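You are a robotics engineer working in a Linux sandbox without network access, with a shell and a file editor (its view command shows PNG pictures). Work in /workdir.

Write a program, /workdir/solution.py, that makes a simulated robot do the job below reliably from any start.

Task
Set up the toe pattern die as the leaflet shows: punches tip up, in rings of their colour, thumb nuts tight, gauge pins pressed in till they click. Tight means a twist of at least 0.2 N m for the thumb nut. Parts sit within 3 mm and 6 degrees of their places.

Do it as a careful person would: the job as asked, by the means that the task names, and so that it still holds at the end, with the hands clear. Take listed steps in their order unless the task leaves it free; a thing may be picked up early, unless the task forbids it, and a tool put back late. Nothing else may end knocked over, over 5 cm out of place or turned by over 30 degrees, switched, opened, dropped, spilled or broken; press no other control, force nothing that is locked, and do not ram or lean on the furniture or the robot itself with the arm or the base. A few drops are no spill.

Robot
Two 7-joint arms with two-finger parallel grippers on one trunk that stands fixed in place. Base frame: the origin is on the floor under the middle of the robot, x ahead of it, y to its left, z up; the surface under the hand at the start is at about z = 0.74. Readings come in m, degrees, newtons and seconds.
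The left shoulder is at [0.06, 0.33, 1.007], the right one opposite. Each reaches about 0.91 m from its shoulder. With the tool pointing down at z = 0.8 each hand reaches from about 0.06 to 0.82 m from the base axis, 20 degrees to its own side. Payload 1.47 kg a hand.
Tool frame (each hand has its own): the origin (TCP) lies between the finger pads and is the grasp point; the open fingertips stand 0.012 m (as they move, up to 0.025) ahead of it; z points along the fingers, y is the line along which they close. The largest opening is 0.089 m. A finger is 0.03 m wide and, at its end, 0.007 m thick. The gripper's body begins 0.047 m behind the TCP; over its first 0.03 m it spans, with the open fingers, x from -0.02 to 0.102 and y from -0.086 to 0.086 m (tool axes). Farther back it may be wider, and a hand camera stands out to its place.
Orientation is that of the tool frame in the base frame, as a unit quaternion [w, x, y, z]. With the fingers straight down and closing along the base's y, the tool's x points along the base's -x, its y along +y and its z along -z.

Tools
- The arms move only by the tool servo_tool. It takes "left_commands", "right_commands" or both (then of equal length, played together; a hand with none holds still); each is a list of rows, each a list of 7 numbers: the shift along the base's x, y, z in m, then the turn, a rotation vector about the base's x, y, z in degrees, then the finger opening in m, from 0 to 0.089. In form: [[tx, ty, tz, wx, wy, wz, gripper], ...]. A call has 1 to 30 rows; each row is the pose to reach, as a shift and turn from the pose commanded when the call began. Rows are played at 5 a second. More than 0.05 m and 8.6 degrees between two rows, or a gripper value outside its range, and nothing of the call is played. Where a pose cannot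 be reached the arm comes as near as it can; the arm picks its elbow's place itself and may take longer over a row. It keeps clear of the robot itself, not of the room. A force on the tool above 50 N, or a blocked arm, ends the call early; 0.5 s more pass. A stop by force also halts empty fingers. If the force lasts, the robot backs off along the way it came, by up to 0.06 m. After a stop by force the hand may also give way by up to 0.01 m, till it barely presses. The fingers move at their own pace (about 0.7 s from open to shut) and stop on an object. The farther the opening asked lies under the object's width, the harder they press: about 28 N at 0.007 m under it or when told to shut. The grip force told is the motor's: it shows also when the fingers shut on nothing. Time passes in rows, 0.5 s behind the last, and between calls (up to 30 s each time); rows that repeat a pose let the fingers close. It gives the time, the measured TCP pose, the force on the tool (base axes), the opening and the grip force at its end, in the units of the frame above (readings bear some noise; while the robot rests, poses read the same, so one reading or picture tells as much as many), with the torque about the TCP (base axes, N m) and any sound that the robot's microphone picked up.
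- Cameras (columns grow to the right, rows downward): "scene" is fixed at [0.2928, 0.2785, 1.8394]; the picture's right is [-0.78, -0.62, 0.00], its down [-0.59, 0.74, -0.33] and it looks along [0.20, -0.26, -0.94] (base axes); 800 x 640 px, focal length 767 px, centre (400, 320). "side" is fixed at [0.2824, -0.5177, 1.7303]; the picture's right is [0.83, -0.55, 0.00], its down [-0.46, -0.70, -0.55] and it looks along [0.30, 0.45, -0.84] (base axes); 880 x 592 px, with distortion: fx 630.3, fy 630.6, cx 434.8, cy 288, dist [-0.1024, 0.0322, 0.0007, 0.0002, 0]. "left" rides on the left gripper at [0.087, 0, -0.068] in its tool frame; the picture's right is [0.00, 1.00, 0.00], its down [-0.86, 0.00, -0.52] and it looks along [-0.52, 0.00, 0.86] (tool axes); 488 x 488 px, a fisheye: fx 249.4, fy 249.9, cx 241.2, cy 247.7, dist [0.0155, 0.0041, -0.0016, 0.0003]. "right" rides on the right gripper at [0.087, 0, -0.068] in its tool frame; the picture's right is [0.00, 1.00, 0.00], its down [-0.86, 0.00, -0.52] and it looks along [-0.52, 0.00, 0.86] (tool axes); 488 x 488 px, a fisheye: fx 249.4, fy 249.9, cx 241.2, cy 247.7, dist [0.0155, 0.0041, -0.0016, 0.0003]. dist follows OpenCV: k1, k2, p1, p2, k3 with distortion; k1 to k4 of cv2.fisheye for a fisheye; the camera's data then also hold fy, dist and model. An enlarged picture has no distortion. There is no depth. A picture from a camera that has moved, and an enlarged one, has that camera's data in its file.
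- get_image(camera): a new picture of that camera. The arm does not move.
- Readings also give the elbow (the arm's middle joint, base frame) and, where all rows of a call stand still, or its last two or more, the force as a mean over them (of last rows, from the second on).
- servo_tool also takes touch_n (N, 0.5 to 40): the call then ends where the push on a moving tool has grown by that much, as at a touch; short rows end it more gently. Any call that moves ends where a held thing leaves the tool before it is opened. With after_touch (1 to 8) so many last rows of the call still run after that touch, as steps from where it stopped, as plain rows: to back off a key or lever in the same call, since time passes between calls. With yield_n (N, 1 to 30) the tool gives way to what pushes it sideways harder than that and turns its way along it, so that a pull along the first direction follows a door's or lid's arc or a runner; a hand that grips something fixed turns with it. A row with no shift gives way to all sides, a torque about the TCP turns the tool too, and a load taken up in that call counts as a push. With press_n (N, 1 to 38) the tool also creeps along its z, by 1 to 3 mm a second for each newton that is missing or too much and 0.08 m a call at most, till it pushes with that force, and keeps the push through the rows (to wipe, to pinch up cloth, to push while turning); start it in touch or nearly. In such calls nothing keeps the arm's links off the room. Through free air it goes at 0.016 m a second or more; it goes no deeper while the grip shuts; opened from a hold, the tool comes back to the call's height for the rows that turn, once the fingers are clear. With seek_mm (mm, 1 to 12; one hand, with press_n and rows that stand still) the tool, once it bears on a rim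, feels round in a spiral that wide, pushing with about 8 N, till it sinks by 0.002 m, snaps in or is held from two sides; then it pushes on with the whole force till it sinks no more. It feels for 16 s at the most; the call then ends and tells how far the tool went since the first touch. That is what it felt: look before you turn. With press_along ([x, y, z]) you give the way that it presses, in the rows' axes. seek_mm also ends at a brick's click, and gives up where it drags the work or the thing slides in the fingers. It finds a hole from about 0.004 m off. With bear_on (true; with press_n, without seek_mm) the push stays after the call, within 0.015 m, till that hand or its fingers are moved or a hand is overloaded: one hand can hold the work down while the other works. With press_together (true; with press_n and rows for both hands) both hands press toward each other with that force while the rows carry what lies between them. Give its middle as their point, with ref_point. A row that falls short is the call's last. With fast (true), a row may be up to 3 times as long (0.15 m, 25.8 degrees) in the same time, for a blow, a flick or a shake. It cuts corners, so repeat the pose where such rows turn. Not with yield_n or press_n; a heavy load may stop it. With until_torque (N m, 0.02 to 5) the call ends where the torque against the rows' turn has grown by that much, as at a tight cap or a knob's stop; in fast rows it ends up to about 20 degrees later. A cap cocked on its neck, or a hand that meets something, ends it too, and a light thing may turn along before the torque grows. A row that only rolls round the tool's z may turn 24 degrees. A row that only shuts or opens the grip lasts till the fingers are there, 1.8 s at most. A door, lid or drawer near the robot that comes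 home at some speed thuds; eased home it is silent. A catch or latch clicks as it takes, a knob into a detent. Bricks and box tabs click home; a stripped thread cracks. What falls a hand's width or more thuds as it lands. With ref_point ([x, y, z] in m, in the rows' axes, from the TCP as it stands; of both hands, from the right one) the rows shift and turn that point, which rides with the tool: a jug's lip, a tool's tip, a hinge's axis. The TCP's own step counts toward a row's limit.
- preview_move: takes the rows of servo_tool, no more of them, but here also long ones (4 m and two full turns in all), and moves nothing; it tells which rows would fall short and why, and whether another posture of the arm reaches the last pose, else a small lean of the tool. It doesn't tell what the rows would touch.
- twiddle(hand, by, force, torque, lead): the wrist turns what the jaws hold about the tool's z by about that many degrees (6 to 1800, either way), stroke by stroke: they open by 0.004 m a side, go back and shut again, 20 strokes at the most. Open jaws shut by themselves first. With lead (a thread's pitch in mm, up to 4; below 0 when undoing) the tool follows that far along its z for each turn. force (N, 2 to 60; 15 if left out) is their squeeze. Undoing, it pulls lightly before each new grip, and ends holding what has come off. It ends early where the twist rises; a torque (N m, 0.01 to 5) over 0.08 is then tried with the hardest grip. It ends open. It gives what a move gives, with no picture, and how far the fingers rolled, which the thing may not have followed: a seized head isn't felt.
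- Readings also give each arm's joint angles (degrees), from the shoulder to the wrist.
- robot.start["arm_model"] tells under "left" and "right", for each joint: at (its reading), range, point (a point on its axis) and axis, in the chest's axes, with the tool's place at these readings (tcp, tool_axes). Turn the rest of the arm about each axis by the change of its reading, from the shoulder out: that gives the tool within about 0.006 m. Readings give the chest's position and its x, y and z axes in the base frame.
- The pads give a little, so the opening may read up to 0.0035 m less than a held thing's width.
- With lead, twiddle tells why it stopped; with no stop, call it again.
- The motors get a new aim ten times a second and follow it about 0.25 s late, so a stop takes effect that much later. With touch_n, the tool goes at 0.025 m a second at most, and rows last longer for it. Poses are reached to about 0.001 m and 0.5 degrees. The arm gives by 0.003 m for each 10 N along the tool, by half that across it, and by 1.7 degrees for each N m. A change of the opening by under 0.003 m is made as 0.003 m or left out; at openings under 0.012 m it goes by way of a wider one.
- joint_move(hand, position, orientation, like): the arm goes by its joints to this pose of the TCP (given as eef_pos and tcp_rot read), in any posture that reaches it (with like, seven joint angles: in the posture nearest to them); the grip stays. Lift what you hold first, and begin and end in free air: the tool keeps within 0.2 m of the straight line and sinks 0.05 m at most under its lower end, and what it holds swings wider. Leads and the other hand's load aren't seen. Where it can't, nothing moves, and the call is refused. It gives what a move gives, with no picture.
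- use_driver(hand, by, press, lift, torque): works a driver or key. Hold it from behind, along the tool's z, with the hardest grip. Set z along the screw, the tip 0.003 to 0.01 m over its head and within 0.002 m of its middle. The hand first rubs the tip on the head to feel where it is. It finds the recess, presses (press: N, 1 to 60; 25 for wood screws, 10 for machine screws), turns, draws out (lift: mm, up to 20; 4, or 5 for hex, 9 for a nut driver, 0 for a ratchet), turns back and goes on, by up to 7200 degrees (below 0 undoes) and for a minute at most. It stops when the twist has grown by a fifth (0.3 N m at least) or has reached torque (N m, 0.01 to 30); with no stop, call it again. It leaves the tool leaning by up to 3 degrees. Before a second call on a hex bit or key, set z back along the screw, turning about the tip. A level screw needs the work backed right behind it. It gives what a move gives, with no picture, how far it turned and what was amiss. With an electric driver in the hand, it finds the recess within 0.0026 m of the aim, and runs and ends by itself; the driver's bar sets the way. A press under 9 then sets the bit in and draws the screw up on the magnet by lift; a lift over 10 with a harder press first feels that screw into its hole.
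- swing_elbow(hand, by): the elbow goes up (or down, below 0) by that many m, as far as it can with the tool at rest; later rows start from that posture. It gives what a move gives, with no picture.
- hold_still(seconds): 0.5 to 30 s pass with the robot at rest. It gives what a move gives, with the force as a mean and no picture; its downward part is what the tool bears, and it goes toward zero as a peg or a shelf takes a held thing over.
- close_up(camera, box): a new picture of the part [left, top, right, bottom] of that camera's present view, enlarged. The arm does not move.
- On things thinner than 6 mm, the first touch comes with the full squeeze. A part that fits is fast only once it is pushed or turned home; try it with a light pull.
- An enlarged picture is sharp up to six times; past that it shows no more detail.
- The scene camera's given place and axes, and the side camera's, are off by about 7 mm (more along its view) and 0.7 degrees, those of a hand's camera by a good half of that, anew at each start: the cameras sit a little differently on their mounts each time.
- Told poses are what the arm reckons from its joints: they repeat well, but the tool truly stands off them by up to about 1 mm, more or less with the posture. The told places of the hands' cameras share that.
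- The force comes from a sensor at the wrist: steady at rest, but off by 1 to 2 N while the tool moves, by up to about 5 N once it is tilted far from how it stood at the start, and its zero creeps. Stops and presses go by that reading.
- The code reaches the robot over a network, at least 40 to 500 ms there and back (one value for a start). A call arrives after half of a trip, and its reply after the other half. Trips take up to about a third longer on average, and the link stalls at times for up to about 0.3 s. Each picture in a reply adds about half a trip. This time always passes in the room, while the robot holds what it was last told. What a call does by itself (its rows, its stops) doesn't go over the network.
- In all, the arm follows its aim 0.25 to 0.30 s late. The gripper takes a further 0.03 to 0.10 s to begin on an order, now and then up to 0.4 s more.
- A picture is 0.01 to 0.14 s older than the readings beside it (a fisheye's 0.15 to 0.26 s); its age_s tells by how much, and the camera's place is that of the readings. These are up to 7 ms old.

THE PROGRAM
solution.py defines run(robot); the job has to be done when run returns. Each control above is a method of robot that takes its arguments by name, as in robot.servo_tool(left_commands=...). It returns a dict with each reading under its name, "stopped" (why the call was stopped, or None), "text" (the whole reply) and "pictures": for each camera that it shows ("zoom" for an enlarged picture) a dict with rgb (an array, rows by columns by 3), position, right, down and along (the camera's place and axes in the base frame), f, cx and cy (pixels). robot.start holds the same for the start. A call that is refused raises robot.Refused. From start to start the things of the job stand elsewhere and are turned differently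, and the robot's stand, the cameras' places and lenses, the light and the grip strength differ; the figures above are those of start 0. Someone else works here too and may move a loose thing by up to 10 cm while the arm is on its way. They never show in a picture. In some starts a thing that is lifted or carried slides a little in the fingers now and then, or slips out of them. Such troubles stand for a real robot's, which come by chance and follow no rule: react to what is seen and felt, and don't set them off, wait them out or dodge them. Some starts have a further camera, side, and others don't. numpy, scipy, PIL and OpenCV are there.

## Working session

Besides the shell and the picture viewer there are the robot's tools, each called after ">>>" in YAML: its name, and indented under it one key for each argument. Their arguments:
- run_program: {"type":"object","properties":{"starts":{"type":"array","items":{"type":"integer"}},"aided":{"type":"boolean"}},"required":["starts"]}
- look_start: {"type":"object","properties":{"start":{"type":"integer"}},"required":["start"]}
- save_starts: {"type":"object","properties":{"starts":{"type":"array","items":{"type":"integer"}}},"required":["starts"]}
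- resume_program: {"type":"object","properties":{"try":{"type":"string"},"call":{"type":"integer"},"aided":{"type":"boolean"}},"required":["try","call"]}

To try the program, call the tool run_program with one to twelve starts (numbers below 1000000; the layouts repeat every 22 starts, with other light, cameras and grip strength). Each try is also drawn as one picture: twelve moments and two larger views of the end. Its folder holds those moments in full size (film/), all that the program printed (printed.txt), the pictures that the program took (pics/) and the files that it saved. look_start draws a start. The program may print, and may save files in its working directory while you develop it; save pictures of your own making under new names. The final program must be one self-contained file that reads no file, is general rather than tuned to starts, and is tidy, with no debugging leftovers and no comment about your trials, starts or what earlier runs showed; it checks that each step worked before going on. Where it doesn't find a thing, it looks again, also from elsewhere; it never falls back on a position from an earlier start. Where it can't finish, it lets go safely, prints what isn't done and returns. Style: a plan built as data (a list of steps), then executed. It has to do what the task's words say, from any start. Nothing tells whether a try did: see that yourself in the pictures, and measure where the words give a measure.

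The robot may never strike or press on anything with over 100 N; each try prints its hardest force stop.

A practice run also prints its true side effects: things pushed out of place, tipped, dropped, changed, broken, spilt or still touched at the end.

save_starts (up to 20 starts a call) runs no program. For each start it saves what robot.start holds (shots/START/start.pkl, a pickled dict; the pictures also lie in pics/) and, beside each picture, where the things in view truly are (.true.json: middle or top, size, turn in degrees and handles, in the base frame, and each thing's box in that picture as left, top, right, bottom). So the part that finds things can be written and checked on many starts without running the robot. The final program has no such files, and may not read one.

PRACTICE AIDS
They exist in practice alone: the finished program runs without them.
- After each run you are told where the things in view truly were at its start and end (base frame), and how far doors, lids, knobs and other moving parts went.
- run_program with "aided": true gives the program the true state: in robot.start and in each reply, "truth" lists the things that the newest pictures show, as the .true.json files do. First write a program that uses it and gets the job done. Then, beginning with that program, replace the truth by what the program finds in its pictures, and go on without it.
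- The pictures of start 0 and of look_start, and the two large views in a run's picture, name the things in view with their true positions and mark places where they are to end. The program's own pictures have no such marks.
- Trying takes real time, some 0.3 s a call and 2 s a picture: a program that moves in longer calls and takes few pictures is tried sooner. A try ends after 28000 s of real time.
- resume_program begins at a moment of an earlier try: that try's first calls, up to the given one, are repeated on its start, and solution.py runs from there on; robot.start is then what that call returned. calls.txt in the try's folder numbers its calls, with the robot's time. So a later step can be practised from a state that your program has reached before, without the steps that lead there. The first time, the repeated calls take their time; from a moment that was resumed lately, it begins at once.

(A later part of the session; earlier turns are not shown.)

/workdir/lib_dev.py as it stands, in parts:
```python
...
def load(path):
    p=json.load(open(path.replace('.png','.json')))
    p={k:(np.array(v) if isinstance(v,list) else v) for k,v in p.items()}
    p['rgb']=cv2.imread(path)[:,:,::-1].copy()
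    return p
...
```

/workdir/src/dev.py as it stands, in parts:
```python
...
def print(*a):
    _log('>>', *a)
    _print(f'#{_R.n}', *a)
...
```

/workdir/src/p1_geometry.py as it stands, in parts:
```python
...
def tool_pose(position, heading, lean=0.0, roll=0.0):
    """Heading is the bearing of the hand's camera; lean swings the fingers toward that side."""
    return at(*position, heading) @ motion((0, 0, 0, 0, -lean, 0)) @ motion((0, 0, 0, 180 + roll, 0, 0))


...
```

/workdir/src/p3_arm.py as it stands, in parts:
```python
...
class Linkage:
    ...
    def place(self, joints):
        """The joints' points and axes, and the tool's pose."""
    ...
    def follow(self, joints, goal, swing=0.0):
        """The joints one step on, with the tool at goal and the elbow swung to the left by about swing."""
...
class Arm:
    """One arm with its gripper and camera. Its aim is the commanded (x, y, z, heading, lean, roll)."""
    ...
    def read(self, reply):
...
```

>>> run_program:
  starts: [1,3,5,8,11,15,16,17,21,13,6,10]

```text
start 1: the program ran to its end; ended at 85 s after 34 calls; force stops 0; side effects: none; picture: runs/017_start1/film.png
truly, at the start (base frame, m): backing plate middle [0.688, 0.283, 0.762], turned -100.0 degrees; punch holder middle [0.776, 0.267, 0.769], turned -100.0 degrees; stripper plate middle [0.599, 0.299, 0.763], turned -100.0 degrees; large punch middle [0.622, -0.31, 0.765], turned -90.0 degrees; medium punch middle [0.581, -0.231, 0.765], turned -90.0 degrees; medium punch middle [0.622, -0.35, 0.765], turned -90.0 degrees; medium punch middle [0.661, -0.27, 0.765], turned -90.0 degrees; medium punch middle [0.582, -0.391, 0.765], turned -90.0 degrees; small punch middle [0.581, -0.271, 0.765], turned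 -90.0 degrees; small punch middle [0.582, -0.311, 0.765], turned -90.0 degrees; small punch middle [0.582, -0.351, 0.765], turned -90.0 degrees; small punch middle [0.621, -0.23, 0.765], turned -90.0 degrees; small punch middle [0.621, -0.27, 0.765], turned -90.0 degrees; small punch middle [0.622, -0.39, 0.765], turned -90.0 degrees; urethane spring middle [0.427, -0.242, 0.748], turned -50.0 degrees; urethane spring middle [0.709, -0.44, 0.748], turned -103.0 degrees
truly, at the end (base frame, m): backing plate middle [0.688, 0.283, 0.762], turned -100.0 degrees; punch holder middle [0.776, 0.267, 0.769], turned -100.0 degrees; stripper plate middle [0.599, 0.299, 0.763], turned -100.0 degrees; large punch middle [0.622, -0.31, 0.765], turned -90.0 degrees; medium punch middle [0.581, -0.231, 0.765], turned -90.0 degrees; medium punch middle [0.622, -0.35, 0.765], turned -90.0 degrees; medium punch middle [0.661, -0.27, 0.765], turned -90.0 degrees; medium punch middle [0.582, -0.391, 0.765], turned -90.0 degrees; small punch middle [0.581, -0.271, 0.765], turned -90.0 degrees; small punch middle [0.582, -0.311, 0.765], turned -90.0 degrees; small punch middle [0.582, -0.351, 0.765], turned -90.0 degrees; small punch middle [0.621, -0.23, 0.765], turned -90.0 degrees; small punch middle [0.621, -0.27, 0.765], turned -90.0 degrees; small punch middle [0.622, -0.39, 0.765], turned -90.0 degrees; urethane spring middle [0.427, -0.242, 0.748], turned -50.0 degrees; urethane spring middle [0.709, -0.44, 0.748], turned -103.0 degrees
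#34 ENDED at step 0 t=84

start 3: the program ran to its end; ended at 83 s after 35 calls; force stops 0; side effects: none; picture: runs/017_start3/film.png
truly, at the start (base frame, m): backing plate middle [0.754, 0.373, 0.762], turned -79.0 degrees; punch holder middle [0.842, 0.391, 0.769], turned -79.0 degrees; stripper plate middle [0.665, 0.356, 0.763], turned -79.0 degrees; large punch middle [0.565, -0.202, 0.765], turned -84.0 degrees; medium punch middle [0.518, -0.126, 0.765], turned -84.0 degrees; medium punch middle [0.569, -0.242, 0.765], turned -84.0 degrees; medium punch middle [0.601, -0.158, 0.765], turned -84.0 degrees; medium punch middle [0.533, -0.285, 0.765], turned -84.0 degrees; small punch middle [0.521, -0.166, 0.765], turned -84.0 degrees; small punch middle [0.525, -0.206, 0.765], turned -84.0 degrees; small punch middle [0.529, -0.246, 0.765], turned -84.0 degrees; small punch middle [0.557, -0.122, 0.765], turned -84.0 degrees; small punch middle [0.561, -0.162, 0.765], turned -84.0 degrees; small punch middle [0.573, -0.282, 0.765], turned -84.0 degrees; urethane spring middle [0.702, -0.385, 0.748], turned -83.0 degrees; urethane spring middle [0.627, -0.371, 0.748], turned -36.0 degrees
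truly, at the end (base frame, m): backing plate middle [0.754, 0.373, 0.762], turned -79.0 degrees; punch holder middle [0.842, 0.391, 0.769], turned -79.0 degrees; stripper plate middle [0.665, 0.356, 0.763], turned -79.0 degrees; large punch middle [0.565, -0.202, 0.765], turned -84.0 degrees; medium punch middle [0.518, -0.126, 0.765], turned -84.0 degrees; medium punch middle [0.569, -0.242, 0.765], turned -84.0 degrees; medium punch middle [0.601, -0.158, 0.765], turned -84.0 degrees; medium punch middle [0.533, -0.285, 0.765], turned -84.0 degrees; small punch middle [0.521, -0.166, 0.765], turned -84.0 degrees; small punch middle [0.525, -0.206, 0.765], turned -84.0 degrees; small punch middle [0.529, -0.246, 0.765], turned -84.0 degrees; small punch middle [0.557, -0.122, 0.765], turned -84.0 degrees; small punch middle [0.561, -0.162, 0.765], turned -84.0 degrees; small punch middle [0.573, -0.282, 0.765], turned -84.0 degrees; urethane spring middle [0.702, -0.385, 0.748], turned -83.0 degrees; urethane spring middle [0.627, -0.371, 0.748], turned -36.0 degrees
#35 ENDED at step 0 t=82

start 5: the program ran to its end; ended at 95 s after 33 calls; force stops 0; side effects: none; picture: runs/017_start5/film.png
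truly, at the start (base frame, m): backing plate middle [0.578, 0.304, 0.762], turned -69.0 degrees; punch holder middle [0.661, 0.337, 0.769], turned -69.0 degrees; stripper plate middle [0.494, 0.271, 0.763], turned -69.0 degrees; large punch middle [0.622, -0.3, 0.765], turned -90.0 degrees; medium punch middle [0.582, -0.22, 0.765], turned -90.0 degrees; medium punch middle [0.622, -0.34, 0.765], turned -90.0 degrees; medium punch middle [0.662, -0.26, 0.765], turned -90.0 degrees; medium punch middle [0.582, -0.38, 0.765], turned -90.0 degrees; small punch middle [0.582, -0.26, 0.765], turned -90.0 degrees; small punch middle [0.582, -0.3, 0.765], turned -90.0 degrees; small punch middle [0.582, -0.34, 0.765], turned -90.0 degrees; small punch middle [0.622, -0.22, 0.765], turned -90.0 degrees; small punch middle [0.622, -0.26, 0.765], turned -90.0 degrees; small punch middle [0.622, -0.38, 0.765], turned -90.0 degrees; urethane spring middle [0.743, -0.176, 0.748], turned 121.0 degrees; urethane spring middle [0.851, -0.249, 0.748], turned -76.0 degrees
truly, at the end (base frame, m): backing plate middle [0.578, 0.304, 0.762], turned -69.0 degrees; punch holder middle [0.661, 0.337, 0.769], turned -69.0 degrees; stripper plate middle [0.494, 0.271, 0.763], turned -69.0 degrees; large punch middle [0.622, -0.3, 0.765], turned -90.0 degrees; medium punch middle [0.582, -0.22, 0.765], turned -90.0 degrees; medium punch middle [0.622, -0.34, 0.765], turned -90.0 degrees; medium punch middle [0.662, -0.26, 0.765], turned -90.0 degrees; medium punch middle [0.582, -0.38, 0.765], turned -90.0 degrees; small punch middle [0.582, -0.26, 0.765], turned -90.0 degrees; small punch middle [0.582, -0.3, 0.765], turned -90.0 degrees; small punch middle [0.582, -0.34, 0.765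], turned -90.0 degrees; small punch middle [0.622, -0.22, 0.765], turned -90.0 degrees; small punch middle [0.622, -0.26, 0.765], turned -90.0 degrees; small punch middle [0.622, -0.38, 0.765], turned -90.0 degrees; urethane spring middle [0.743, -0.176, 0.748], turned 121.0 degrees; urethane spring middle [0.851, -0.249, 0.748], turned -76.0 degrees
#33 ENDED at step 0 t=94

start 8: the program ran to its end; ended at 83 s after 34 calls; force stops 0; side effects: none; picture: runs/017_start8/film.png
truly, at the start (base frame, m): backing plate middle [0.568, 0.242, 0.762], turned -65.0 degrees; punch holder middle [0.65, 0.28, 0.769], turned -65.0 degrees; stripper plate middle [0.486, 0.204, 0.763], turned -65.0 degrees; large punch middle [0.516, -0.384, 0.765], turned -106.0 degrees; medium punch middle [0.5, -0.296, 0.765], turned -106.0 degrees; medium punch middle [0.505, -0.423, 0.765], turned -106.0 degrees; medium punch middle [0.566, -0.357, 0.765], turned -106.0 degrees; medium punch middle [0.455, -0.45, 0.765], turned -106.0 degrees; small punch middle [0.489, -0.335, 0.765], turned -106.0 degrees; small punch middle [0.478, -0.373, 0.765], turned -106.0 degrees; small punch middle [0.466, -0.412, 0.765], turned -106.0 degrees; small punch middle [0.538, -0.307, 0.765], turned -106.0 degrees; small punch middle [0.527, -0.346, 0.765], turned -106.0 degrees; small punch middle [0.494, -0.461, 0.765], turned -106.0 degrees; urethane spring middle [0.543, -0.155, 0.748], turned 118.0 degrees; urethane spring middle [0.776, -0.391, 0.748], turned 137.0 degrees
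truly, at the end (base frame, m): backing plate middle [0.568, 0.242, 0.762], turned -65.0 degrees; punch holder middle [0.65, 0.28, 0.769], turned -65.0 degrees; stripper plate middle [0.486, 0.204, 0.763], turned -65.0 degrees; large punch middle [0.516, -0.384, 0.765], turned -106.0 degrees; medium punch middle [0.5, -0.296, 0.765], turned -106.0 degrees; medium punch middle [0.505, -0.423, 0.765], turned -106.0 degrees; medium punch middle [0.566, -0.357, 0.765], turned -106.0 degrees; medium punch middle [0.455, -0.45, 0.765], turned -106.0 degrees; small punch middle [0.489, -0.335, 0.765], turned -106.0 degrees; small punch middle [0.478, -0.373, 0.765], turned -106.0 degrees; small punch middle [0.466, -0.412, 0.765], turned -106.0 degrees; small punch middle [0.538, -0.307, 0.765], turned -106.0 degrees; small punch middle [0.527, -0.346, 0.765], turned -106.0 degrees; small punch middle [0.494, -0.461, 0.765], turned -106.0 degrees; urethane spring middle [0.543, -0.155, 0.748], turned 118.0 degrees; urethane spring middle [0.776, -0.391, 0.748], turned 137.0 degrees
#34 ENDED at step 0 t=83

start 11: the program ran to its end; ended at 85 s after 34 calls; force stops 0; side effects: none; picture: runs/017_start11/film.png
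truly, at the start (base frame, m): backing plate middle [0.648, 0.322, 0.762], turned -102.0 degrees; punch holder middle [0.736, 0.303, 0.769], turned -102.0 degrees; stripper plate middle [0.56, 0.34, 0.763], turned -102.0 degrees; large punch middle [0.687, -0.299, 0.765], turned -100.0 degrees; medium punch middle [0.662, -0.213, 0.765], turned -100.0 degrees; medium punch middle [0.68, -0.339, 0.765], turned -100.0 degrees; medium punch middle [0.733, -0.267, 0.765], turned -100.0 degrees; medium punch middle [0.633, -0.371, 0.765], turned -100.0 degrees; small punch middle [0.655, -0.253, 0.765], turned -100.0 degrees; small punch middle [0.647, -0.292, 0.765], turned -100.0 degrees; small punch middle [0.64, -0.331, 0.765], turned -100.0 degrees; small punch middle [0.701, -0.221, 0.765], turned -100.0 degrees; small punch middle [0.694, -0.26, 0.765], turned -100.0 degrees; small punch middle [0.672, -0.378, 0.765], turned -100.0 degrees; urethane spring middle [0.599, 0.062, 0.748], turned 146.0 degrees; urethane spring middle [0.502, -0.207, 0.748], turned 93.0 degrees
truly, at the end (base frame, m): backing plate middle [0.648, 0.322, 0.762], turned -102.0 degrees; punch holder middle [0.736, 0.303, 0.769], turned -102.0 degrees; stripper plate middle [0.56, 0.34, 0.763], turned -102.0 degrees; large punch middle [0.687, -0.299, 0.765], turned -100.0 degrees; medium punch middle [0.662, -0.213, 0.765], turned -100.0 degrees; medium punch middle [0.68, -0.339, 0.765], turned -100.0 degrees; medium punch middle [0.733, -0.267, 0.765], turned -100.0 degrees; medium punch middle [0.633, -0.371, 0.765], turned -100.0 degrees; small punch middle [0.655, -0.253, 0.765], turned -100.0 degrees; small punch middle [0.647, -0.292, 0.765], turned -100.0 degrees; small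 punch middle [0.64, -0.331, 0.765], turned -100.0 degrees; small punch middle [0.701, -0.221, 0.765], turned -100.0 degrees; small punch middle [0.694, -0.26, 0.765], turned -100.0 degrees; small punch middle [0.672, -0.378, 0.765], turned -100.0 degrees; urethane spring middle [0.599, 0.062, 0.748], turned 146.0 degrees; urethane spring middle [0.502, -0.207, 0.748], turned 93.0 degrees
#34 ENDED at step 0 t=85

start 15: the program ran to its end; ended at 88 s after 34 calls; force stops 0; side effects: none; picture: runs/017_start15/film.png
truly, at the start (base frame, m): backing plate middle [0.646, 0.291, 0.762], turned -82.0 degrees; punch holder middle [0.735, 0.303, 0.769], turned -82.0 degrees; stripper plate middle [0.557, 0.279, 0.763], turned -82.0 degrees; large punch middle [0.582, -0.321, 0.765], turned -77.0 degrees; medium punch middle [0.525, -0.252, 0.765], turned -77.0 degrees; medium punch middle [0.592, -0.36, 0.765], turned -77.0 degrees; medium punch middle [0.612, -0.273, 0.765], turned -77.0 degrees; medium punch middle [0.562, -0.408, 0.765], turned -77.0 degrees; small punch middle [0.534, -0.291, 0.765], turned -77.0 degrees; small punch middle [0.543, -0.33, 0.765], turned -77.0 degrees; small punch middle [0.553, -0.369, 0.765], turned -77.0 degrees; small punch middle [0.564, -0.243, 0.765], turned -77.0 degrees; small punch middle [0.573, -0.282, 0.765], turned -77.0 degrees; small punch middle [0.601, -0.399, 0.765], turned -77.0 degrees; urethane spring middle [0.927, -0.384, 0.748], turned 128.0 degrees; urethane spring middle [0.756, -0.124, 0.748], turned -179.0 degrees
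truly, at the end (base frame, m): backing plate middle [0.646, 0.291, 0.762], turned -82.0 degrees; punch holder middle [0.735, 0.303, 0.769], turned -82.0 degrees; stripper plate middle [0.557, 0.279, 0.763], turned -82.0 degrees; large punch middle [0.582, -0.321, 0.765], turned -77.0 degrees; medium punch middle [0.525, -0.252, 0.765], turned -77.0 degrees; medium punch middle [0.592, -0.36, 0.765], turned -77.0 degrees; medium punch middle [0.612, -0.273, 0.765], turned -77.0 degrees; medium punch middle [0.562, -0.408, 0.765], turned -77.0 degrees; small punch middle [0.534, -0.291, 0.765], turned -77.0 degrees; small punch middle [0.543, -0.33, 0.765], turned -77.0 degrees; small punch middle [0.553, -0.369, 0.765], turned -77.0 degrees; small punch middle [0.564, -0.243, 0.765], turned -77.0 degrees; small punch middle [0.573, -0.282, 0.765], turned -77.0 degrees; small punch middle [0.601, -0.399, 0.765], turned -77.0 degrees; urethane spring middle [0.927, -0.384, 0.748], turned 128.0 degrees; urethane spring middle [0.756, -0.124, 0.748], turned -179.0 degrees
#34 ENDED at step 0 t=88

start 16: the program ran to its end; ended at 88 s after 37 calls; force stops 0; side effects: none; picture: runs/017_start16/film.png
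truly, at the start (base frame, m): backing plate middle [0.669, 0.2, 0.762], turned -78.0 degrees; punch holder middle [0.757, 0.219, 0.769], turned -78.0 degrees; stripper plate middle [0.581, 0.181, 0.763], turned -78.0 degrees; large punch middle [0.53, -0.419, 0.765], turned -109.0 degrees; medium punch middle [0.517, -0.33, 0.765], turned -109.0 degrees; medium punch middle [0.517, -0.456, 0.765], turned -109.0 degrees; medium punch middle [0.58, -0.393, 0.765], turned -109.0 degrees; medium punch middle [0.466, -0.482, 0.765], turned -109.0 degrees; small punch middle [0.504, -0.368, 0.765], turned -109.0 degrees; small punch middle [0.492, -0.406, 0.765], turned -109.0 degrees; small punch middle [0.479, -0.444, 0.765], turned -109.0 degrees; small punch middle [0.555, -0.343, 0.765], turned -109.0 degrees; small punch middle [0.542, -0.381, 0.765], turned -109.0 degrees; small punch middle [0.504, -0.494, 0.765], turned -109.0 degrees; urethane spring middle [0.779, -0.117, 0.748], turned -31.0 degrees; urethane spring middle [0.717, -0.611, 0.748], turned 141.0 degrees
truly, at the end (base frame, m): backing plate middle [0.669, 0.2, 0.762], turned -78.0 degrees; punch holder middle [0.757, 0.219, 0.769], turned -78.0 degrees; stripper plate middle [0.581, 0.181, 0.763], turned -78.0 degrees; large punch middle [0.53, -0.419, 0.765], turned -109.0 degrees; medium punch middle [0.517, -0.33, 0.765], turned -109.0 degrees; medium punch middle [0.517, -0.456, 0.765], turned -109.0 degrees; medium punch middle [0.58, -0.393, 0.765], turned -109.0 degrees; medium punch middle [0.466, -0.482, 0.765], turned -109.0 degrees; small punch middle [0.504, -0.368, 0.765], turned -109.0 degrees; small punch middle [0.492, -0.406, 0.765], turned -109.0 degrees; small punch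 middle [0.479, -0.444, 0.765], turned -109.0 degrees; small punch middle [0.555, -0.343, 0.765], turned -109.0 degrees; small punch middle [0.542, -0.381, 0.765], turned -109.0 degrees; small punch middle [0.504, -0.494, 0.765], turned -109.0 degrees; urethane spring middle [0.779, -0.117, 0.748], turned -31.0 degrees; urethane spring middle [0.717, -0.611, 0.748], turned 141.0 degrees
#2 Setback: the left arm was stopped: stopped in row 16 (left hand): the arm was blocked (forearm on something outside); the commanded pose is now the measured one
#37 ENDED at step 0 t=88

start 17: the program ran to its end; ended at 82 s after 34 calls; force stops 0; side effects: none; picture: runs/017_start17/film.png
truly, at the start (base frame, m): backing plate middle [0.639, 0.312, 0.762], turned -86.0 degrees; punch holder middle [0.729, 0.318, 0.769], turned -86.0 degrees; stripper plate middle [0.55, 0.306, 0.763], turned -86.0 degrees; large punch middle [0.708, -0.317, 0.765], turned -80.0 degrees; medium punch middle [0.655, -0.245, 0.765], turned -80.0 degrees; medium punch middle [0.715, -0.356, 0.765], turned -80.0 degrees; medium punch middle [0.741, -0.271, 0.765], turned -80.0 degrees; medium punch middle [0.682, -0.402, 0.765], turned -80.0 degrees; small punch middle [0.662, -0.284, 0.765], turned -80.0 degrees; small punch middle [0.669, -0.323, 0.765], turned -80.0 degrees; small punch middle [0.675, -0.363, 0.765], turned -80.0 degrees; small punch middle [0.695, -0.238, 0.765], turned -80.0 degrees; small punch middle [0.701, -0.277, 0.765], turned -80.0 degrees; small punch middle [0.721, -0.396, 0.765], turned -80.0 degrees; urethane spring middle [0.815, 0.018, 0.748], turned -14.0 degrees; urethane spring middle [0.826, -0.315, 0.748], turned 56.0 degrees
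truly, at the end (base frame, m): backing plate middle [0.639, 0.312, 0.762], turned -86.0 degrees; punch holder middle [0.729, 0.318, 0.769], turned -86.0 degrees; stripper plate middle [0.55, 0.306, 0.763], turned -86.0 degrees; large punch middle [0.708, -0.317, 0.765], turned -80.0 degrees; medium punch middle [0.655, -0.245, 0.765], turned -80.0 degrees; medium punch middle [0.715, -0.356, 0.765], turned -80.0 degrees; medium punch middle [0.741, -0.271, 0.765], turned -80.0 degrees; medium punch middle [0.682, -0.402, 0.765], turned -80.0 degrees; small punch middle [0.662, -0.284, 0.765], turned -80.0 degrees; small punch middle [0.669, -0.323, 0.765], turned -80.0 degrees; small punch middle [0.675, -0.363, 0.765], turned -80.0 degrees; small punch middle [0.695, -0.238, 0.765], turned -80.0 degrees; small punch middle [0.701, -0.277, 0.765], turned -80.0 degrees; small punch middle [0.721, -0.396, 0.765], turned -80.0 degrees; urethane spring middle [0.815, 0.018, 0.748], turned -14.0 degrees; urethane spring middle [0.826, -0.315, 0.748], turned 56.0 degrees
#34 ENDED at step 0 t=81

start 21: the program ran to its end; ended at 79 s after 33 calls; force stops 0; side effects: none; picture: runs/017_start21/film.png
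truly, at the start (base frame, m): backing plate middle [0.724, 0.317, 0.762], turned -88.0 degrees; punch holder middle [0.813, 0.32, 0.769], turned -88.0 degrees; stripper plate middle [0.634, 0.314, 0.763], turned -88.0 degrees; large punch middle [0.491, -0.314, 0.765], turned -97.0 degrees; medium punch middle [0.462, -0.229, 0.765], turned -97.0 degrees; medium punch middle [0.486, -0.353, 0.765], turned -97.0 degrees; medium punch middle [0.536, -0.279, 0.765], turned -97.0 degrees; medium punch middle [0.442, -0.388, 0.765], turned -97.0 degrees; small punch middle [0.457, -0.269, 0.765], turned -97.0 degrees; small punch middle [0.452, -0.309, 0.765], turned -97.0 degrees; small punch middle [0.447, -0.348, 0.765], turned -97.0 degrees; small punch middle [0.501, -0.234, 0.765], turned -97.0 degrees; small punch middle [0.496, -0.274, 0.765], turned -97.0 degrees; small punch middle [0.481, -0.393, 0.765], turned -97.0 degrees; urethane spring middle [0.882, -0.335, 0.748], turned 46.0 degrees; urethane spring middle [0.622, -0.375, 0.748], turned -170.0 degrees
truly, at the end (base frame, m): backing plate middle [0.724, 0.317, 0.762], turned -88.0 degrees; punch holder middle [0.813, 0.32, 0.769], turned -88.0 degrees; stripper plate middle [0.634, 0.314, 0.763], turned -88.0 degrees; large punch middle [0.491, -0.314, 0.765], turned -97.0 degrees; medium punch middle [0.462, -0.229, 0.765], turned -97.0 degrees; medium punch middle [0.486, -0.353, 0.765], turned -97.0 degrees; medium punch middle [0.536, -0.279, 0.765], turned -97.0 degrees; medium punch middle [0.442, -0.388, 0.765], turned -97.0 degrees; small punch middle [0.457, -0.269, 0.765], turned -97.0 degrees; small punch middle [0.452, -0.309, 0.765], turned -97.0 degrees; small punch middle [0.447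, -0.348, 0.765], turned -97.0 degrees; small punch middle [0.501, -0.234, 0.765], turned -97.0 degrees; small punch middle [0.496, -0.274, 0.765], turned -97.0 degrees; small punch middle [0.481, -0.393, 0.765], turned -97.0 degrees; urethane spring middle [0.882, -0.335, 0.748], turned 46.0 degrees; urethane spring middle [0.622, -0.375, 0.748], turned -170.0 degrees
#33 ENDED at step 0 t=78

start 13: the program ran to its end; ended at 95 s after 34 calls; force stops 0; side effects: none; picture: runs/017_start13/film.png
truly, at the start (base frame, m): backing plate middle [0.688, 0.43, 0.762], turned -94.0 degrees; punch holder middle [0.778, 0.424, 0.769], turned -94.0 degrees; stripper plate middle [0.598, 0.437, 0.763], turned -94.0 degrees; large punch middle [0.488, -0.185, 0.765], turned -91.0 degrees; medium punch middle [0.449, -0.104, 0.765], turned -91.0 degrees; medium punch middle [0.487, -0.225, 0.765], turned -91.0 degrees; medium punch middle [0.528, -0.145, 0.765], turned -91.0 degrees; medium punch middle [0.447, -0.264, 0.765], turned -91.0 degrees; small punch middle [0.448, -0.144, 0.765], turned -91.0 degrees; small punch middle [0.448, -0.184, 0.765], turned -91.0 degrees; small punch middle [0.447, -0.224, 0.765], turned -91.0 degrees; small punch middle [0.489, -0.105, 0.765], turned -91.0 degrees; small punch middle [0.488, -0.145, 0.765], turned -91.0 degrees; small punch middle [0.487, -0.265, 0.765], turned -91.0 degrees; urethane spring middle [0.534, 0.079, 0.748], turned 7.0 degrees; urethane spring middle [0.751, -0.236, 0.748], turned -13.0 degrees
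truly, at the end (base frame, m): backing plate middle [0.688, 0.43, 0.762], turned -94.0 degrees; punch holder middle [0.778, 0.424, 0.769], turned -94.0 degrees; stripper plate middle [0.598, 0.437, 0.763], turned -94.0 degrees; large punch middle [0.488, -0.185, 0.765], turned -91.0 degrees; medium punch middle [0.449, -0.104, 0.765], turned -91.0 degrees; medium punch middle [0.487, -0.225, 0.765], turned -91.0 degrees; medium punch middle [0.528, -0.145, 0.765], turned -91.0 degrees; medium punch middle [0.447, -0.264, 0.765], turned -91.0 degrees; small punch middle [0.448, -0.144, 0.765], turned -91.0 degrees; small punch middle [0.448, -0.184, 0.765], turned -91.0 degrees; small punch middle [0.447, -0.224, 0.765], turned -91.0 degrees; small punch middle [0.489, -0.105, 0.765], turned -91.0 degrees; small punch middle [0.488, -0.145, 0.765], turned -91.0 degrees; small punch middle [0.487, -0.265, 0.765], turned -91.0 degrees; urethane spring middle [0.534, 0.079, 0.748], turned 7.0 degrees; urethane spring middle [0.751, -0.236, 0.748], turned -13.0 degrees
#34 ENDED at step 0 t=94

start 6: the program ran to its end; ended at 79 s after 33 calls; force stops 0; side effects: none; picture: runs/017_start6/film.png
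truly, at the start (base frame, m): backing plate middle [0.563, 0.224, 0.762], turned -68.0 degrees; punch holder middle [0.647, 0.258, 0.769], turned -68.0 degrees; stripper plate middle [0.48, 0.191, 0.763], turned -68.0 degrees; large punch middle [0.597, -0.378, 0.765], turned -99.0 degrees; medium punch middle [0.569, -0.293, 0.765], turned -99.0 degrees; medium punch middle [0.591, -0.418, 0.765], turned -99.0 degrees; medium punch middle [0.643, -0.344, 0.765], turned -99.0 degrees; medium punch middle [0.546, -0.451, 0.765], turned -99.0 degrees; small punch middle [0.563, -0.332, 0.765], turned -99.0 degrees; small punch middle [0.557, -0.372, 0.765], turned -99.0 degrees; small punch middle [0.551, -0.412, 0.765], turned -99.0 degrees; small punch middle [0.609, -0.299, 0.765], turned -99.0 degrees; small punch middle [0.603, -0.338, 0.765], turned -99.0 degrees; small punch middle [0.585, -0.457, 0.765], turned -99.0 degrees; urethane spring middle [0.407, -0.228, 0.748], turned 48.0 degrees; urethane spring middle [0.69, -0.624, 0.748], turned 167.0 degrees
truly, at the end (base frame, m): backing plate middle [0.563, 0.224, 0.762], turned -68.0 degrees; punch holder middle [0.647, 0.258, 0.769], turned -68.0 degrees; stripper plate middle [0.48, 0.191, 0.763], turned -68.0 degrees; large punch middle [0.597, -0.378, 0.765], turned -99.0 degrees; medium punch middle [0.569, -0.293, 0.765], turned -99.0 degrees; medium punch middle [0.591, -0.418, 0.765], turned -99.0 degrees; medium punch middle [0.643, -0.344, 0.765], turned -99.0 degrees; medium punch middle [0.546, -0.451, 0.765], turned -99.0 degrees; small punch middle [0.563, -0.332, 0.765], turned -99.0 degrees; small punch middle [0.557, -0.372, 0.765], turned -99.0 degrees; small punch middle [0.551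, -0.412, 0.765], turned -99.0 degrees; small punch middle [0.609, -0.299, 0.765], turned -99.0 degrees; small punch middle [0.603, -0.338, 0.765], turned -99.0 degrees; small punch middle [0.585, -0.457, 0.765], turned -99.0 degrees; urethane spring middle [0.407, -0.228, 0.748], turned 48.0 degrees; urethane spring middle [0.69, -0.624, 0.748], turned 167.0 degrees
#33 ENDED at step 0 t=79

start 10: the program ran to its end; ended at 81 s after 34 calls; force stops 0; side effects: none; picture: runs/017_start10/film.png
truly, at the start (base frame, m): backing plate middle [0.614, 0.298, 0.762], turned -72.0 degrees; punch holder middle [0.699, 0.325, 0.769], turned -72.0 degrees; stripper plate middle [0.528, 0.271, 0.763], turned -72.0 degrees; large punch middle [0.641, -0.273, 0.765], turned -76.0 degrees; medium punch middle [0.583, -0.205, 0.765], turned -76.0 degrees; medium punch middle [0.65, -0.312, 0.765], turned -76.0 degrees; medium punch middle [0.67, -0.225, 0.765], turned -76.0 degrees; medium punch middle [0.621, -0.36, 0.765], turned -76.0 degrees; small punch middle [0.592, -0.244, 0.765], turned -76.0 degrees; small punch middle [0.602, -0.283, 0.765], turned -76.0 degrees; small punch middle [0.611, -0.322, 0.765], turned -76.0 degrees; small punch middle [0.622, -0.195, 0.765], turned -76.0 degrees; small punch middle [0.631, -0.234, 0.765], turned -76.0 degrees; small punch middle [0.659, -0.351, 0.765], turned -76.0 degrees; urethane spring middle [0.764, 0.056, 0.748], turned 47.0 degrees; urethane spring middle [0.496, -0.189, 0.748], turned 55.0 degrees
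truly, at the end (base frame, m): backing plate middle [0.614, 0.298, 0.762], turned -72.0 degrees; punch holder middle [0.699, 0.325, 0.769], turned -72.0 degrees; stripper plate middle [0.528, 0.271, 0.763], turned -72.0 degrees; large punch middle [0.641, -0.273, 0.765], turned -76.0 degrees; medium punch middle [0.583, -0.205, 0.765], turned -76.0 degrees; medium punch middle [0.65, -0.312, 0.765], turned -76.0 degrees; medium punch middle [0.67, -0.225, 0.765], turned -76.0 degrees; medium punch middle [0.621, -0.36, 0.765], turned -76.0 degrees; small punch middle [0.592, -0.244, 0.765], turned -76.0 degrees; small punch middle [0.602, -0.283, 0.765], turned -76.0 degrees; small punch middle [0.611, -0.322, 0.765], turned -76.0 degrees; small punch middle [0.622, -0.195, 0.765], turned -76.0 degrees; small punch middle [0.631, -0.234, 0.765], turned -76.0 degrees; small punch middle [0.659, -0.351, 0.765], turned -76.0 degrees; urethane spring middle [0.764, 0.056, 0.748], turned 47.0 degrees; urethane spring middle [0.496, -0.189, 0.748], turned 55.0 degrees
#34 ENDED at step 0 t=81
```

```bash
cd /workdir; head -12 runs/017_start16/log.txt | cut -c1-420; for r in runs/017_start*; do echo -n "$r: "; grep -E "^      (die|leaflet|spring|thumb|block|punch h)" $r/log.txt | sed 's/yaw//; s/, 7[46]0.0//; s/\.[0-9]//g' | tr -s ' ' | tr '\n' ';'; grep -cE "^      (.* punch|gauge)" $r/log.txt; done; for r in runs/017_start*; do head -1 $r/log.txt | cut -c1-14; done | sort | uniq -c
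```

```text
  #1 t2 joint l 0 {'hand': 'left', 'position': [0.4628, -0.0089, 1.0825], 'orientation': [0.0009999995000003704, -2.83338035553374e-16, 0.999999500000375, 6.151558614446469e-17], 'like': [94.72101776910564, 20.142383300134398, -67.67529811622074, 85.47585753425476, 18.551478960275187, 86.66354642907568, -152.7226531993104]} p[462.8, -9.2, 1082.7] g89.0 F[0.0, -0.4, 0.1] j[91, 17, -61, 85, 15, 86, -150] ey0.22 
  #2 t7 servo l 20  p[474.8, 115.1, 1062.3] g89.0 F[0.0, 0.2, -0.1] j[86, -13, -59, 109, 1, 71, -68] ey0.37 ['the left forearm leant on something, up to 42 N', 'stops so far: 1', 'stopped in row 16 (left hand): the arm was blocked (forearm on something outside); the commanded pose is now the measured one']
      aim err [0.0, 0.0, 0.0, 0.0, 0.0, 0.0]
>> Setback: the left arm was stopped: stopped in row 16 (left hand): the arm was blocked (forearm on something outside); the commanded pose is now the measured one
  #3 t8 servo l 3  p[474.9, 114.8, 1062.6] g89.0 F[0.2, -0.3, -0.1] j[86, -13, -59, 109, 1, 71, -68] ey0.37 ['stops so far: 1']
  #4 t9 servo r 3  p[441.5, -474.2, 1062.4] g89.0 F[0.0, 0.3, 0.0] j[-70, -19, 42, 115, 13, 79, 147] ey-0.26 ['stops so far: 1']
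  #5 t12 joint l 0 {'hand': 'left', 'position': [0.4748, 0.1151, 1.0623], 'orientation': [-0.08901183936200499, -0.6660885956752292, 0.7360979075329857, -0.08101077514968993], 'like': [-5.611880700882342, -6.606166314331205, 25.035231631172252, 109.47684949664733, 16.898457833558666, 73.81195657209108, -80.69971674353405]} p[474.9, 115.3, 1061.8] g89.0 F[-0.3, 0.0, 0.1] j[-2, -6, 22, 109, 16, 73, -80] ey0.31 ['stops 
  #6 t16 servo l 18  p[589.6, 169.8, 1010.2] g89.0 F[-0.4, -0.1, -0.1] j[-15, -3, 33, 124, -14, 31, 29] ey0.31 ['stops so far: 1']
      aim err [0.0, 0.0, 0.0, 0.0, 0.0, 0.0]
  #7 t21 servo r 20  p[525.0, -309.3, 1025.8] g89.0 F[-0.8, 0.5, -0.2] j[-43, -16, 49, 122, -6, 57, 62] ey-0.27 ['stops so far: 1']
  #8 t24 servo r 11  p[559.8, -240.1, 1010.3] g89.0 F[0.5, 0.4, -0.4] j[-23, -14, 33, 134, 4, 28, 8] ey-0.29 ['stops so far: 1']
      aim err [0.0, 0.0, 0.0, 0.0, 0.0, 0.0]
runs/017_start1:  die [675, -62] -0 ; leaflet [824, -99] 0 ; block [622, -312] -0 ; punch holder [777, 268] -10 ; thumb nut [759, -268] -0 ; thumb nut [777, 25] 0 ; spring [429, -242] 0 ; spring [708, -443] -0 ;13
runs/017_start10:  die [675, 40] -0 ; leaflet [826, 72] -3 ; block [641, -272] 13 ; punch holder [698, 326] 17 ; thumb nut [764, -153] -0 ; thumb nut [763, -51] -0 ; spring [762, 57] 0 ; spring [497, -187] 0 ;14
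runs/017_start11:  die [723, 39] 0 ; leaflet [867, 112] 5 ; block [682, -299] -10 ; punch holder [735, 302] -11 ; spring [598, 60] 0 ; spring [499, -206] -0 ; thumb nut [921, -321] 0 ; thumb nut [899, -192] -0 ;15
runs/017_start13:  die [623, 88] 0 ; leaflet [787, 91] -0 ; block [487, -185] -0 ; punch holder [777, 425] -3 ; thumb nut [723, 55] 0 ; thumb nut [697, -116] -0 ; spring [535, 79] 0 ; spring [750, -236] 0 ;13
runs/017_start15:  die [675, -10] 0 ; leaflet [840, 10] -0 ; block [583, -321] 13 ; punch holder [734, 303] 8 ; thumb nut [736, -179] -0 ; spring [755, -123] -0 ; thumb nut [815, -349] 0 ; spring [928, -381] 0 ;15
runs/017_start16:  die [673, -109] -0 ; leaflet [838, -109] -0 ; block [526, -417] -19 ; punch holder [757, 220] 12 ; spring [780, -116] 0 ; thumb nut [866, -359] -0 ; thumb nut [648, -510] 0 ; spring [714, -610] 0 ;14
runs/017_start17:  die [726, -10] 0 ; leaflet [864, -21] 3 ; block [710, -318] 9 ; punch holder [728, 318] 3 ; thumb nut [616, -159] -0 ; spring [813, 17] -0 ; spring [828, -314] -0 ;14
runs/017_start21:  die [623, -9] -0 ; leaflet [788, -17] 1 ; block [490, -313] -7 ; punch holder [813, 320] 2 ; thumb nut [495, -171] 0 ; thumb nut [689, -166] -0 ; spring [880, -334] 0 ; spring [621, -374] -0 ;14
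runs/017_start3:  die [673, 39] -0 ; leaflet [835, 39] -0 ; block [564, -202] 5 ; punch holder [843, 390] 10 ; thumb nut [674, -193] -0 ; thumb nut [810, -206] -0 ; spring [701, -384] -0 ; spring [626, -371] 0 ;13
runs/017_start5:  die [675, -10] -0 ; leaflet [835, 3] -0 ; block [622, -300] -0 ; thumb nut [790, -120] -0 ; spring [745, -178] 0 ; spring [853, -251] -0 ;13
runs/017_start6:  die [623, -109] 0 ; leaflet [761, -97] 5 ; block [596, -378] -8 ; punch holder [647, 257] 22 ; spring [407, -228] -0 ; thumb nut [758, -407] -0 ; thumb nut [720, -481] 0 ; spring [689, -623] 0 ;13
runs/017_start8:  die [625, -60] 0 ; leaflet [779, -88] 0 ; block [513, -383] -16 ; punch holder [649, 278] 24 ; thumb nut [645, -306] -0 ; thumb nut [475, -129] 0 ; spring [543, -155] -0 ; spring [776, -390] 0 ;13
     11   #1 t2 joint 
      1   #1 t5 servo 
```

View /workdir/runs/017_start16/film.png

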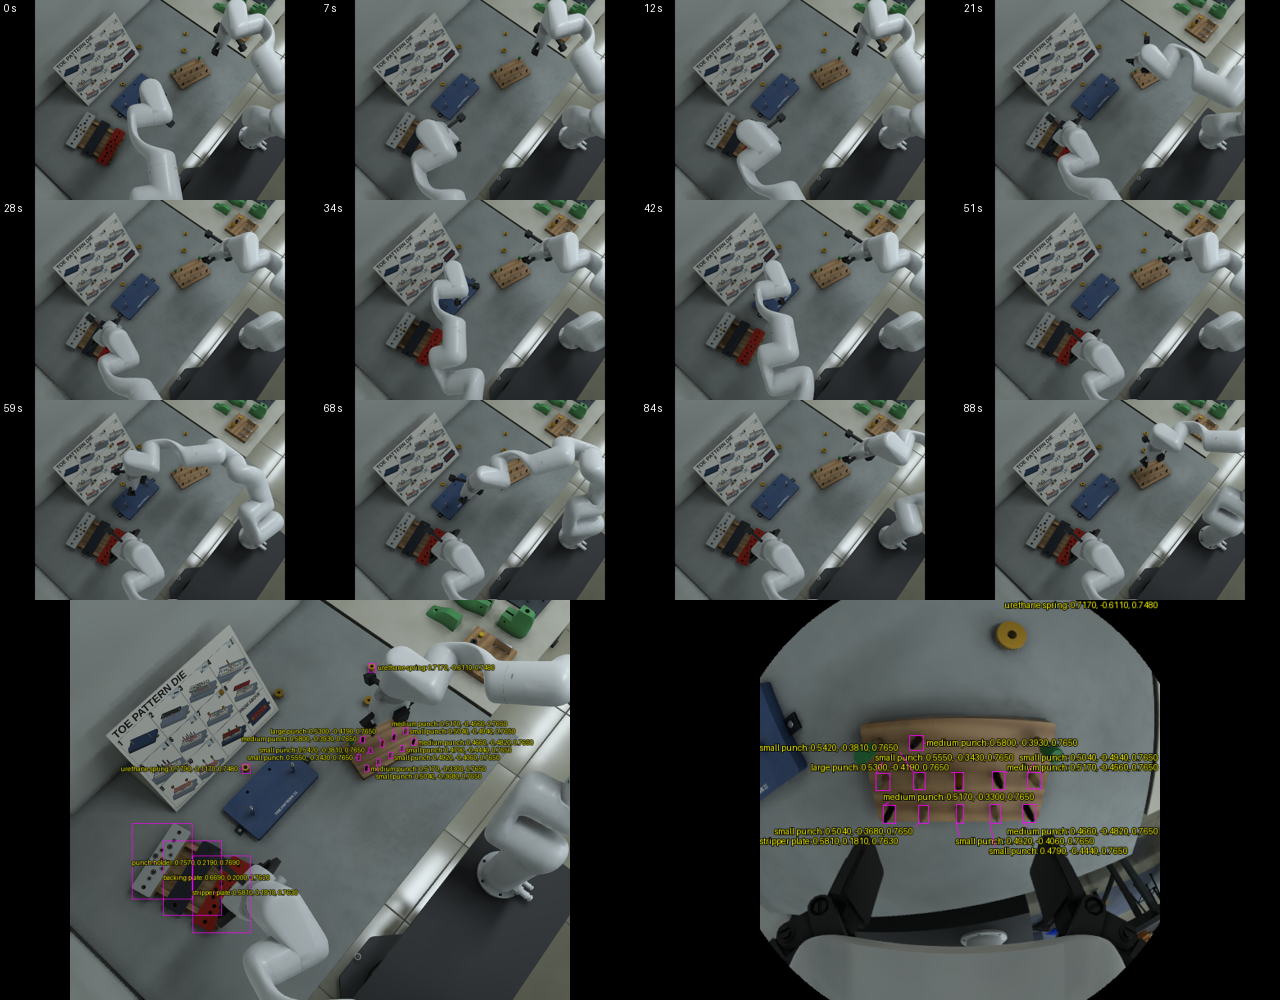

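```bash
cd /workdir && cat > tmp/e1.py <<'E'
import sys,pickle,glob,re; sys.path.insert(0,'.')
exec(''.join(open(f).read() for f in sorted(glob.glob('src/p[1-9]*.py'))))
class R: pass
r=R(); r.start=pickle.load(open('shots/16/start.pkl','rb'))
a=Arm(r,'left'); print(a.joints, r.start['arm_model']['left']['range'])
L=a.linkage
j=np.array([91,17,-61,85,15,86,-150.]); j=L.follow(L.follow(j,a.aimed),a.aimed)
course=[tool_pose(x[:3],*x[3:]) for x in a.course([tool_pose((490,260,1040),0,30)],45)]
for k,p in enumerate(course):
    j=L.follow(L.follow(j,p),p); pts,ax,_=L.place(j)
    if k%3==0: print(k,p[:3,3].round(),j.round(),pts[3].round(),ax[3].round(2),round(pts[3,1]+60*abs(ax[3,1])+55))
E
python3 tmp/e1.py; cat runs/017_start16/calls.txt | head -5 | cut -c1-300
```

```text
[  31.7    9.9    9.5   86.    -1.7   84.1 -138.8] [[-175.0, 175.0], [-116.0, 118.0], [-175.0, 175.0], [-3.0, 181.0], [-175.0, 175.0], [-95.0, 178.0], [-175.0, 175.0]]
0 [4.640e+02 1.000e+00 1.081e+03] [  91.   17.  -62.   86.   16.   87. -145.] [ 105.  220. 1280.] [0.47 0.84 0.26] 325
3 [ 467.   31. 1076.] [  92.   15.  -67.   90.   17.   87. -129.] [ 105.  231. 1284.] [0.42 0.87 0.24] 339
6 [ 470.   61. 1071.] [  96.   10.  -73.   95.   17.   85. -112.] [ 103.  257. 1292.] [0.39 0.9  0.17] 366
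9 [ 473.   91. 1067.] [105.  -6. -77. 103.   5.  78. -86.] [ 114.  334. 1300.] [ 0.47  0.88 -0.1 ] 442
12 [ 476.  121. 1062.] [ 93. -18. -64. 111.  -3.  71. -63.] [ 110.  395. 1293.] [ 0.48  0.83 -0.27] 500
15 [ 479.  150. 1057.] [ 80. -25. -54. 120.  -8.  63. -44.] [  86.  430. 1286.] [ 0.45  0.82 -0.34] 534
18 [ 482.  180. 1053.] [ 69. -29. -46. 128. -13.  55. -25.] [  55.  448. 1280.] [ 0.42  0.84 -0.35] 553
21 [ 485.  210. 1048.] [ 57. -32. -39. 135. -18.  48.  -5.] [  23.  448. 1278.] [ 0.37  0.87 -0.33] 555
24 [ 488.  240. 1043.] [ 46. -32. -30. 140. -25.  42.  17.] [  -4.  432. 1279.] [ 0.32  0.91 -0.27] 542
1 2.5 s joint_move
2 7.0 s servo_tool
3 8.2 s servo_tool
4 9.4 s servo_tool
5 12.2 s joint_move
```

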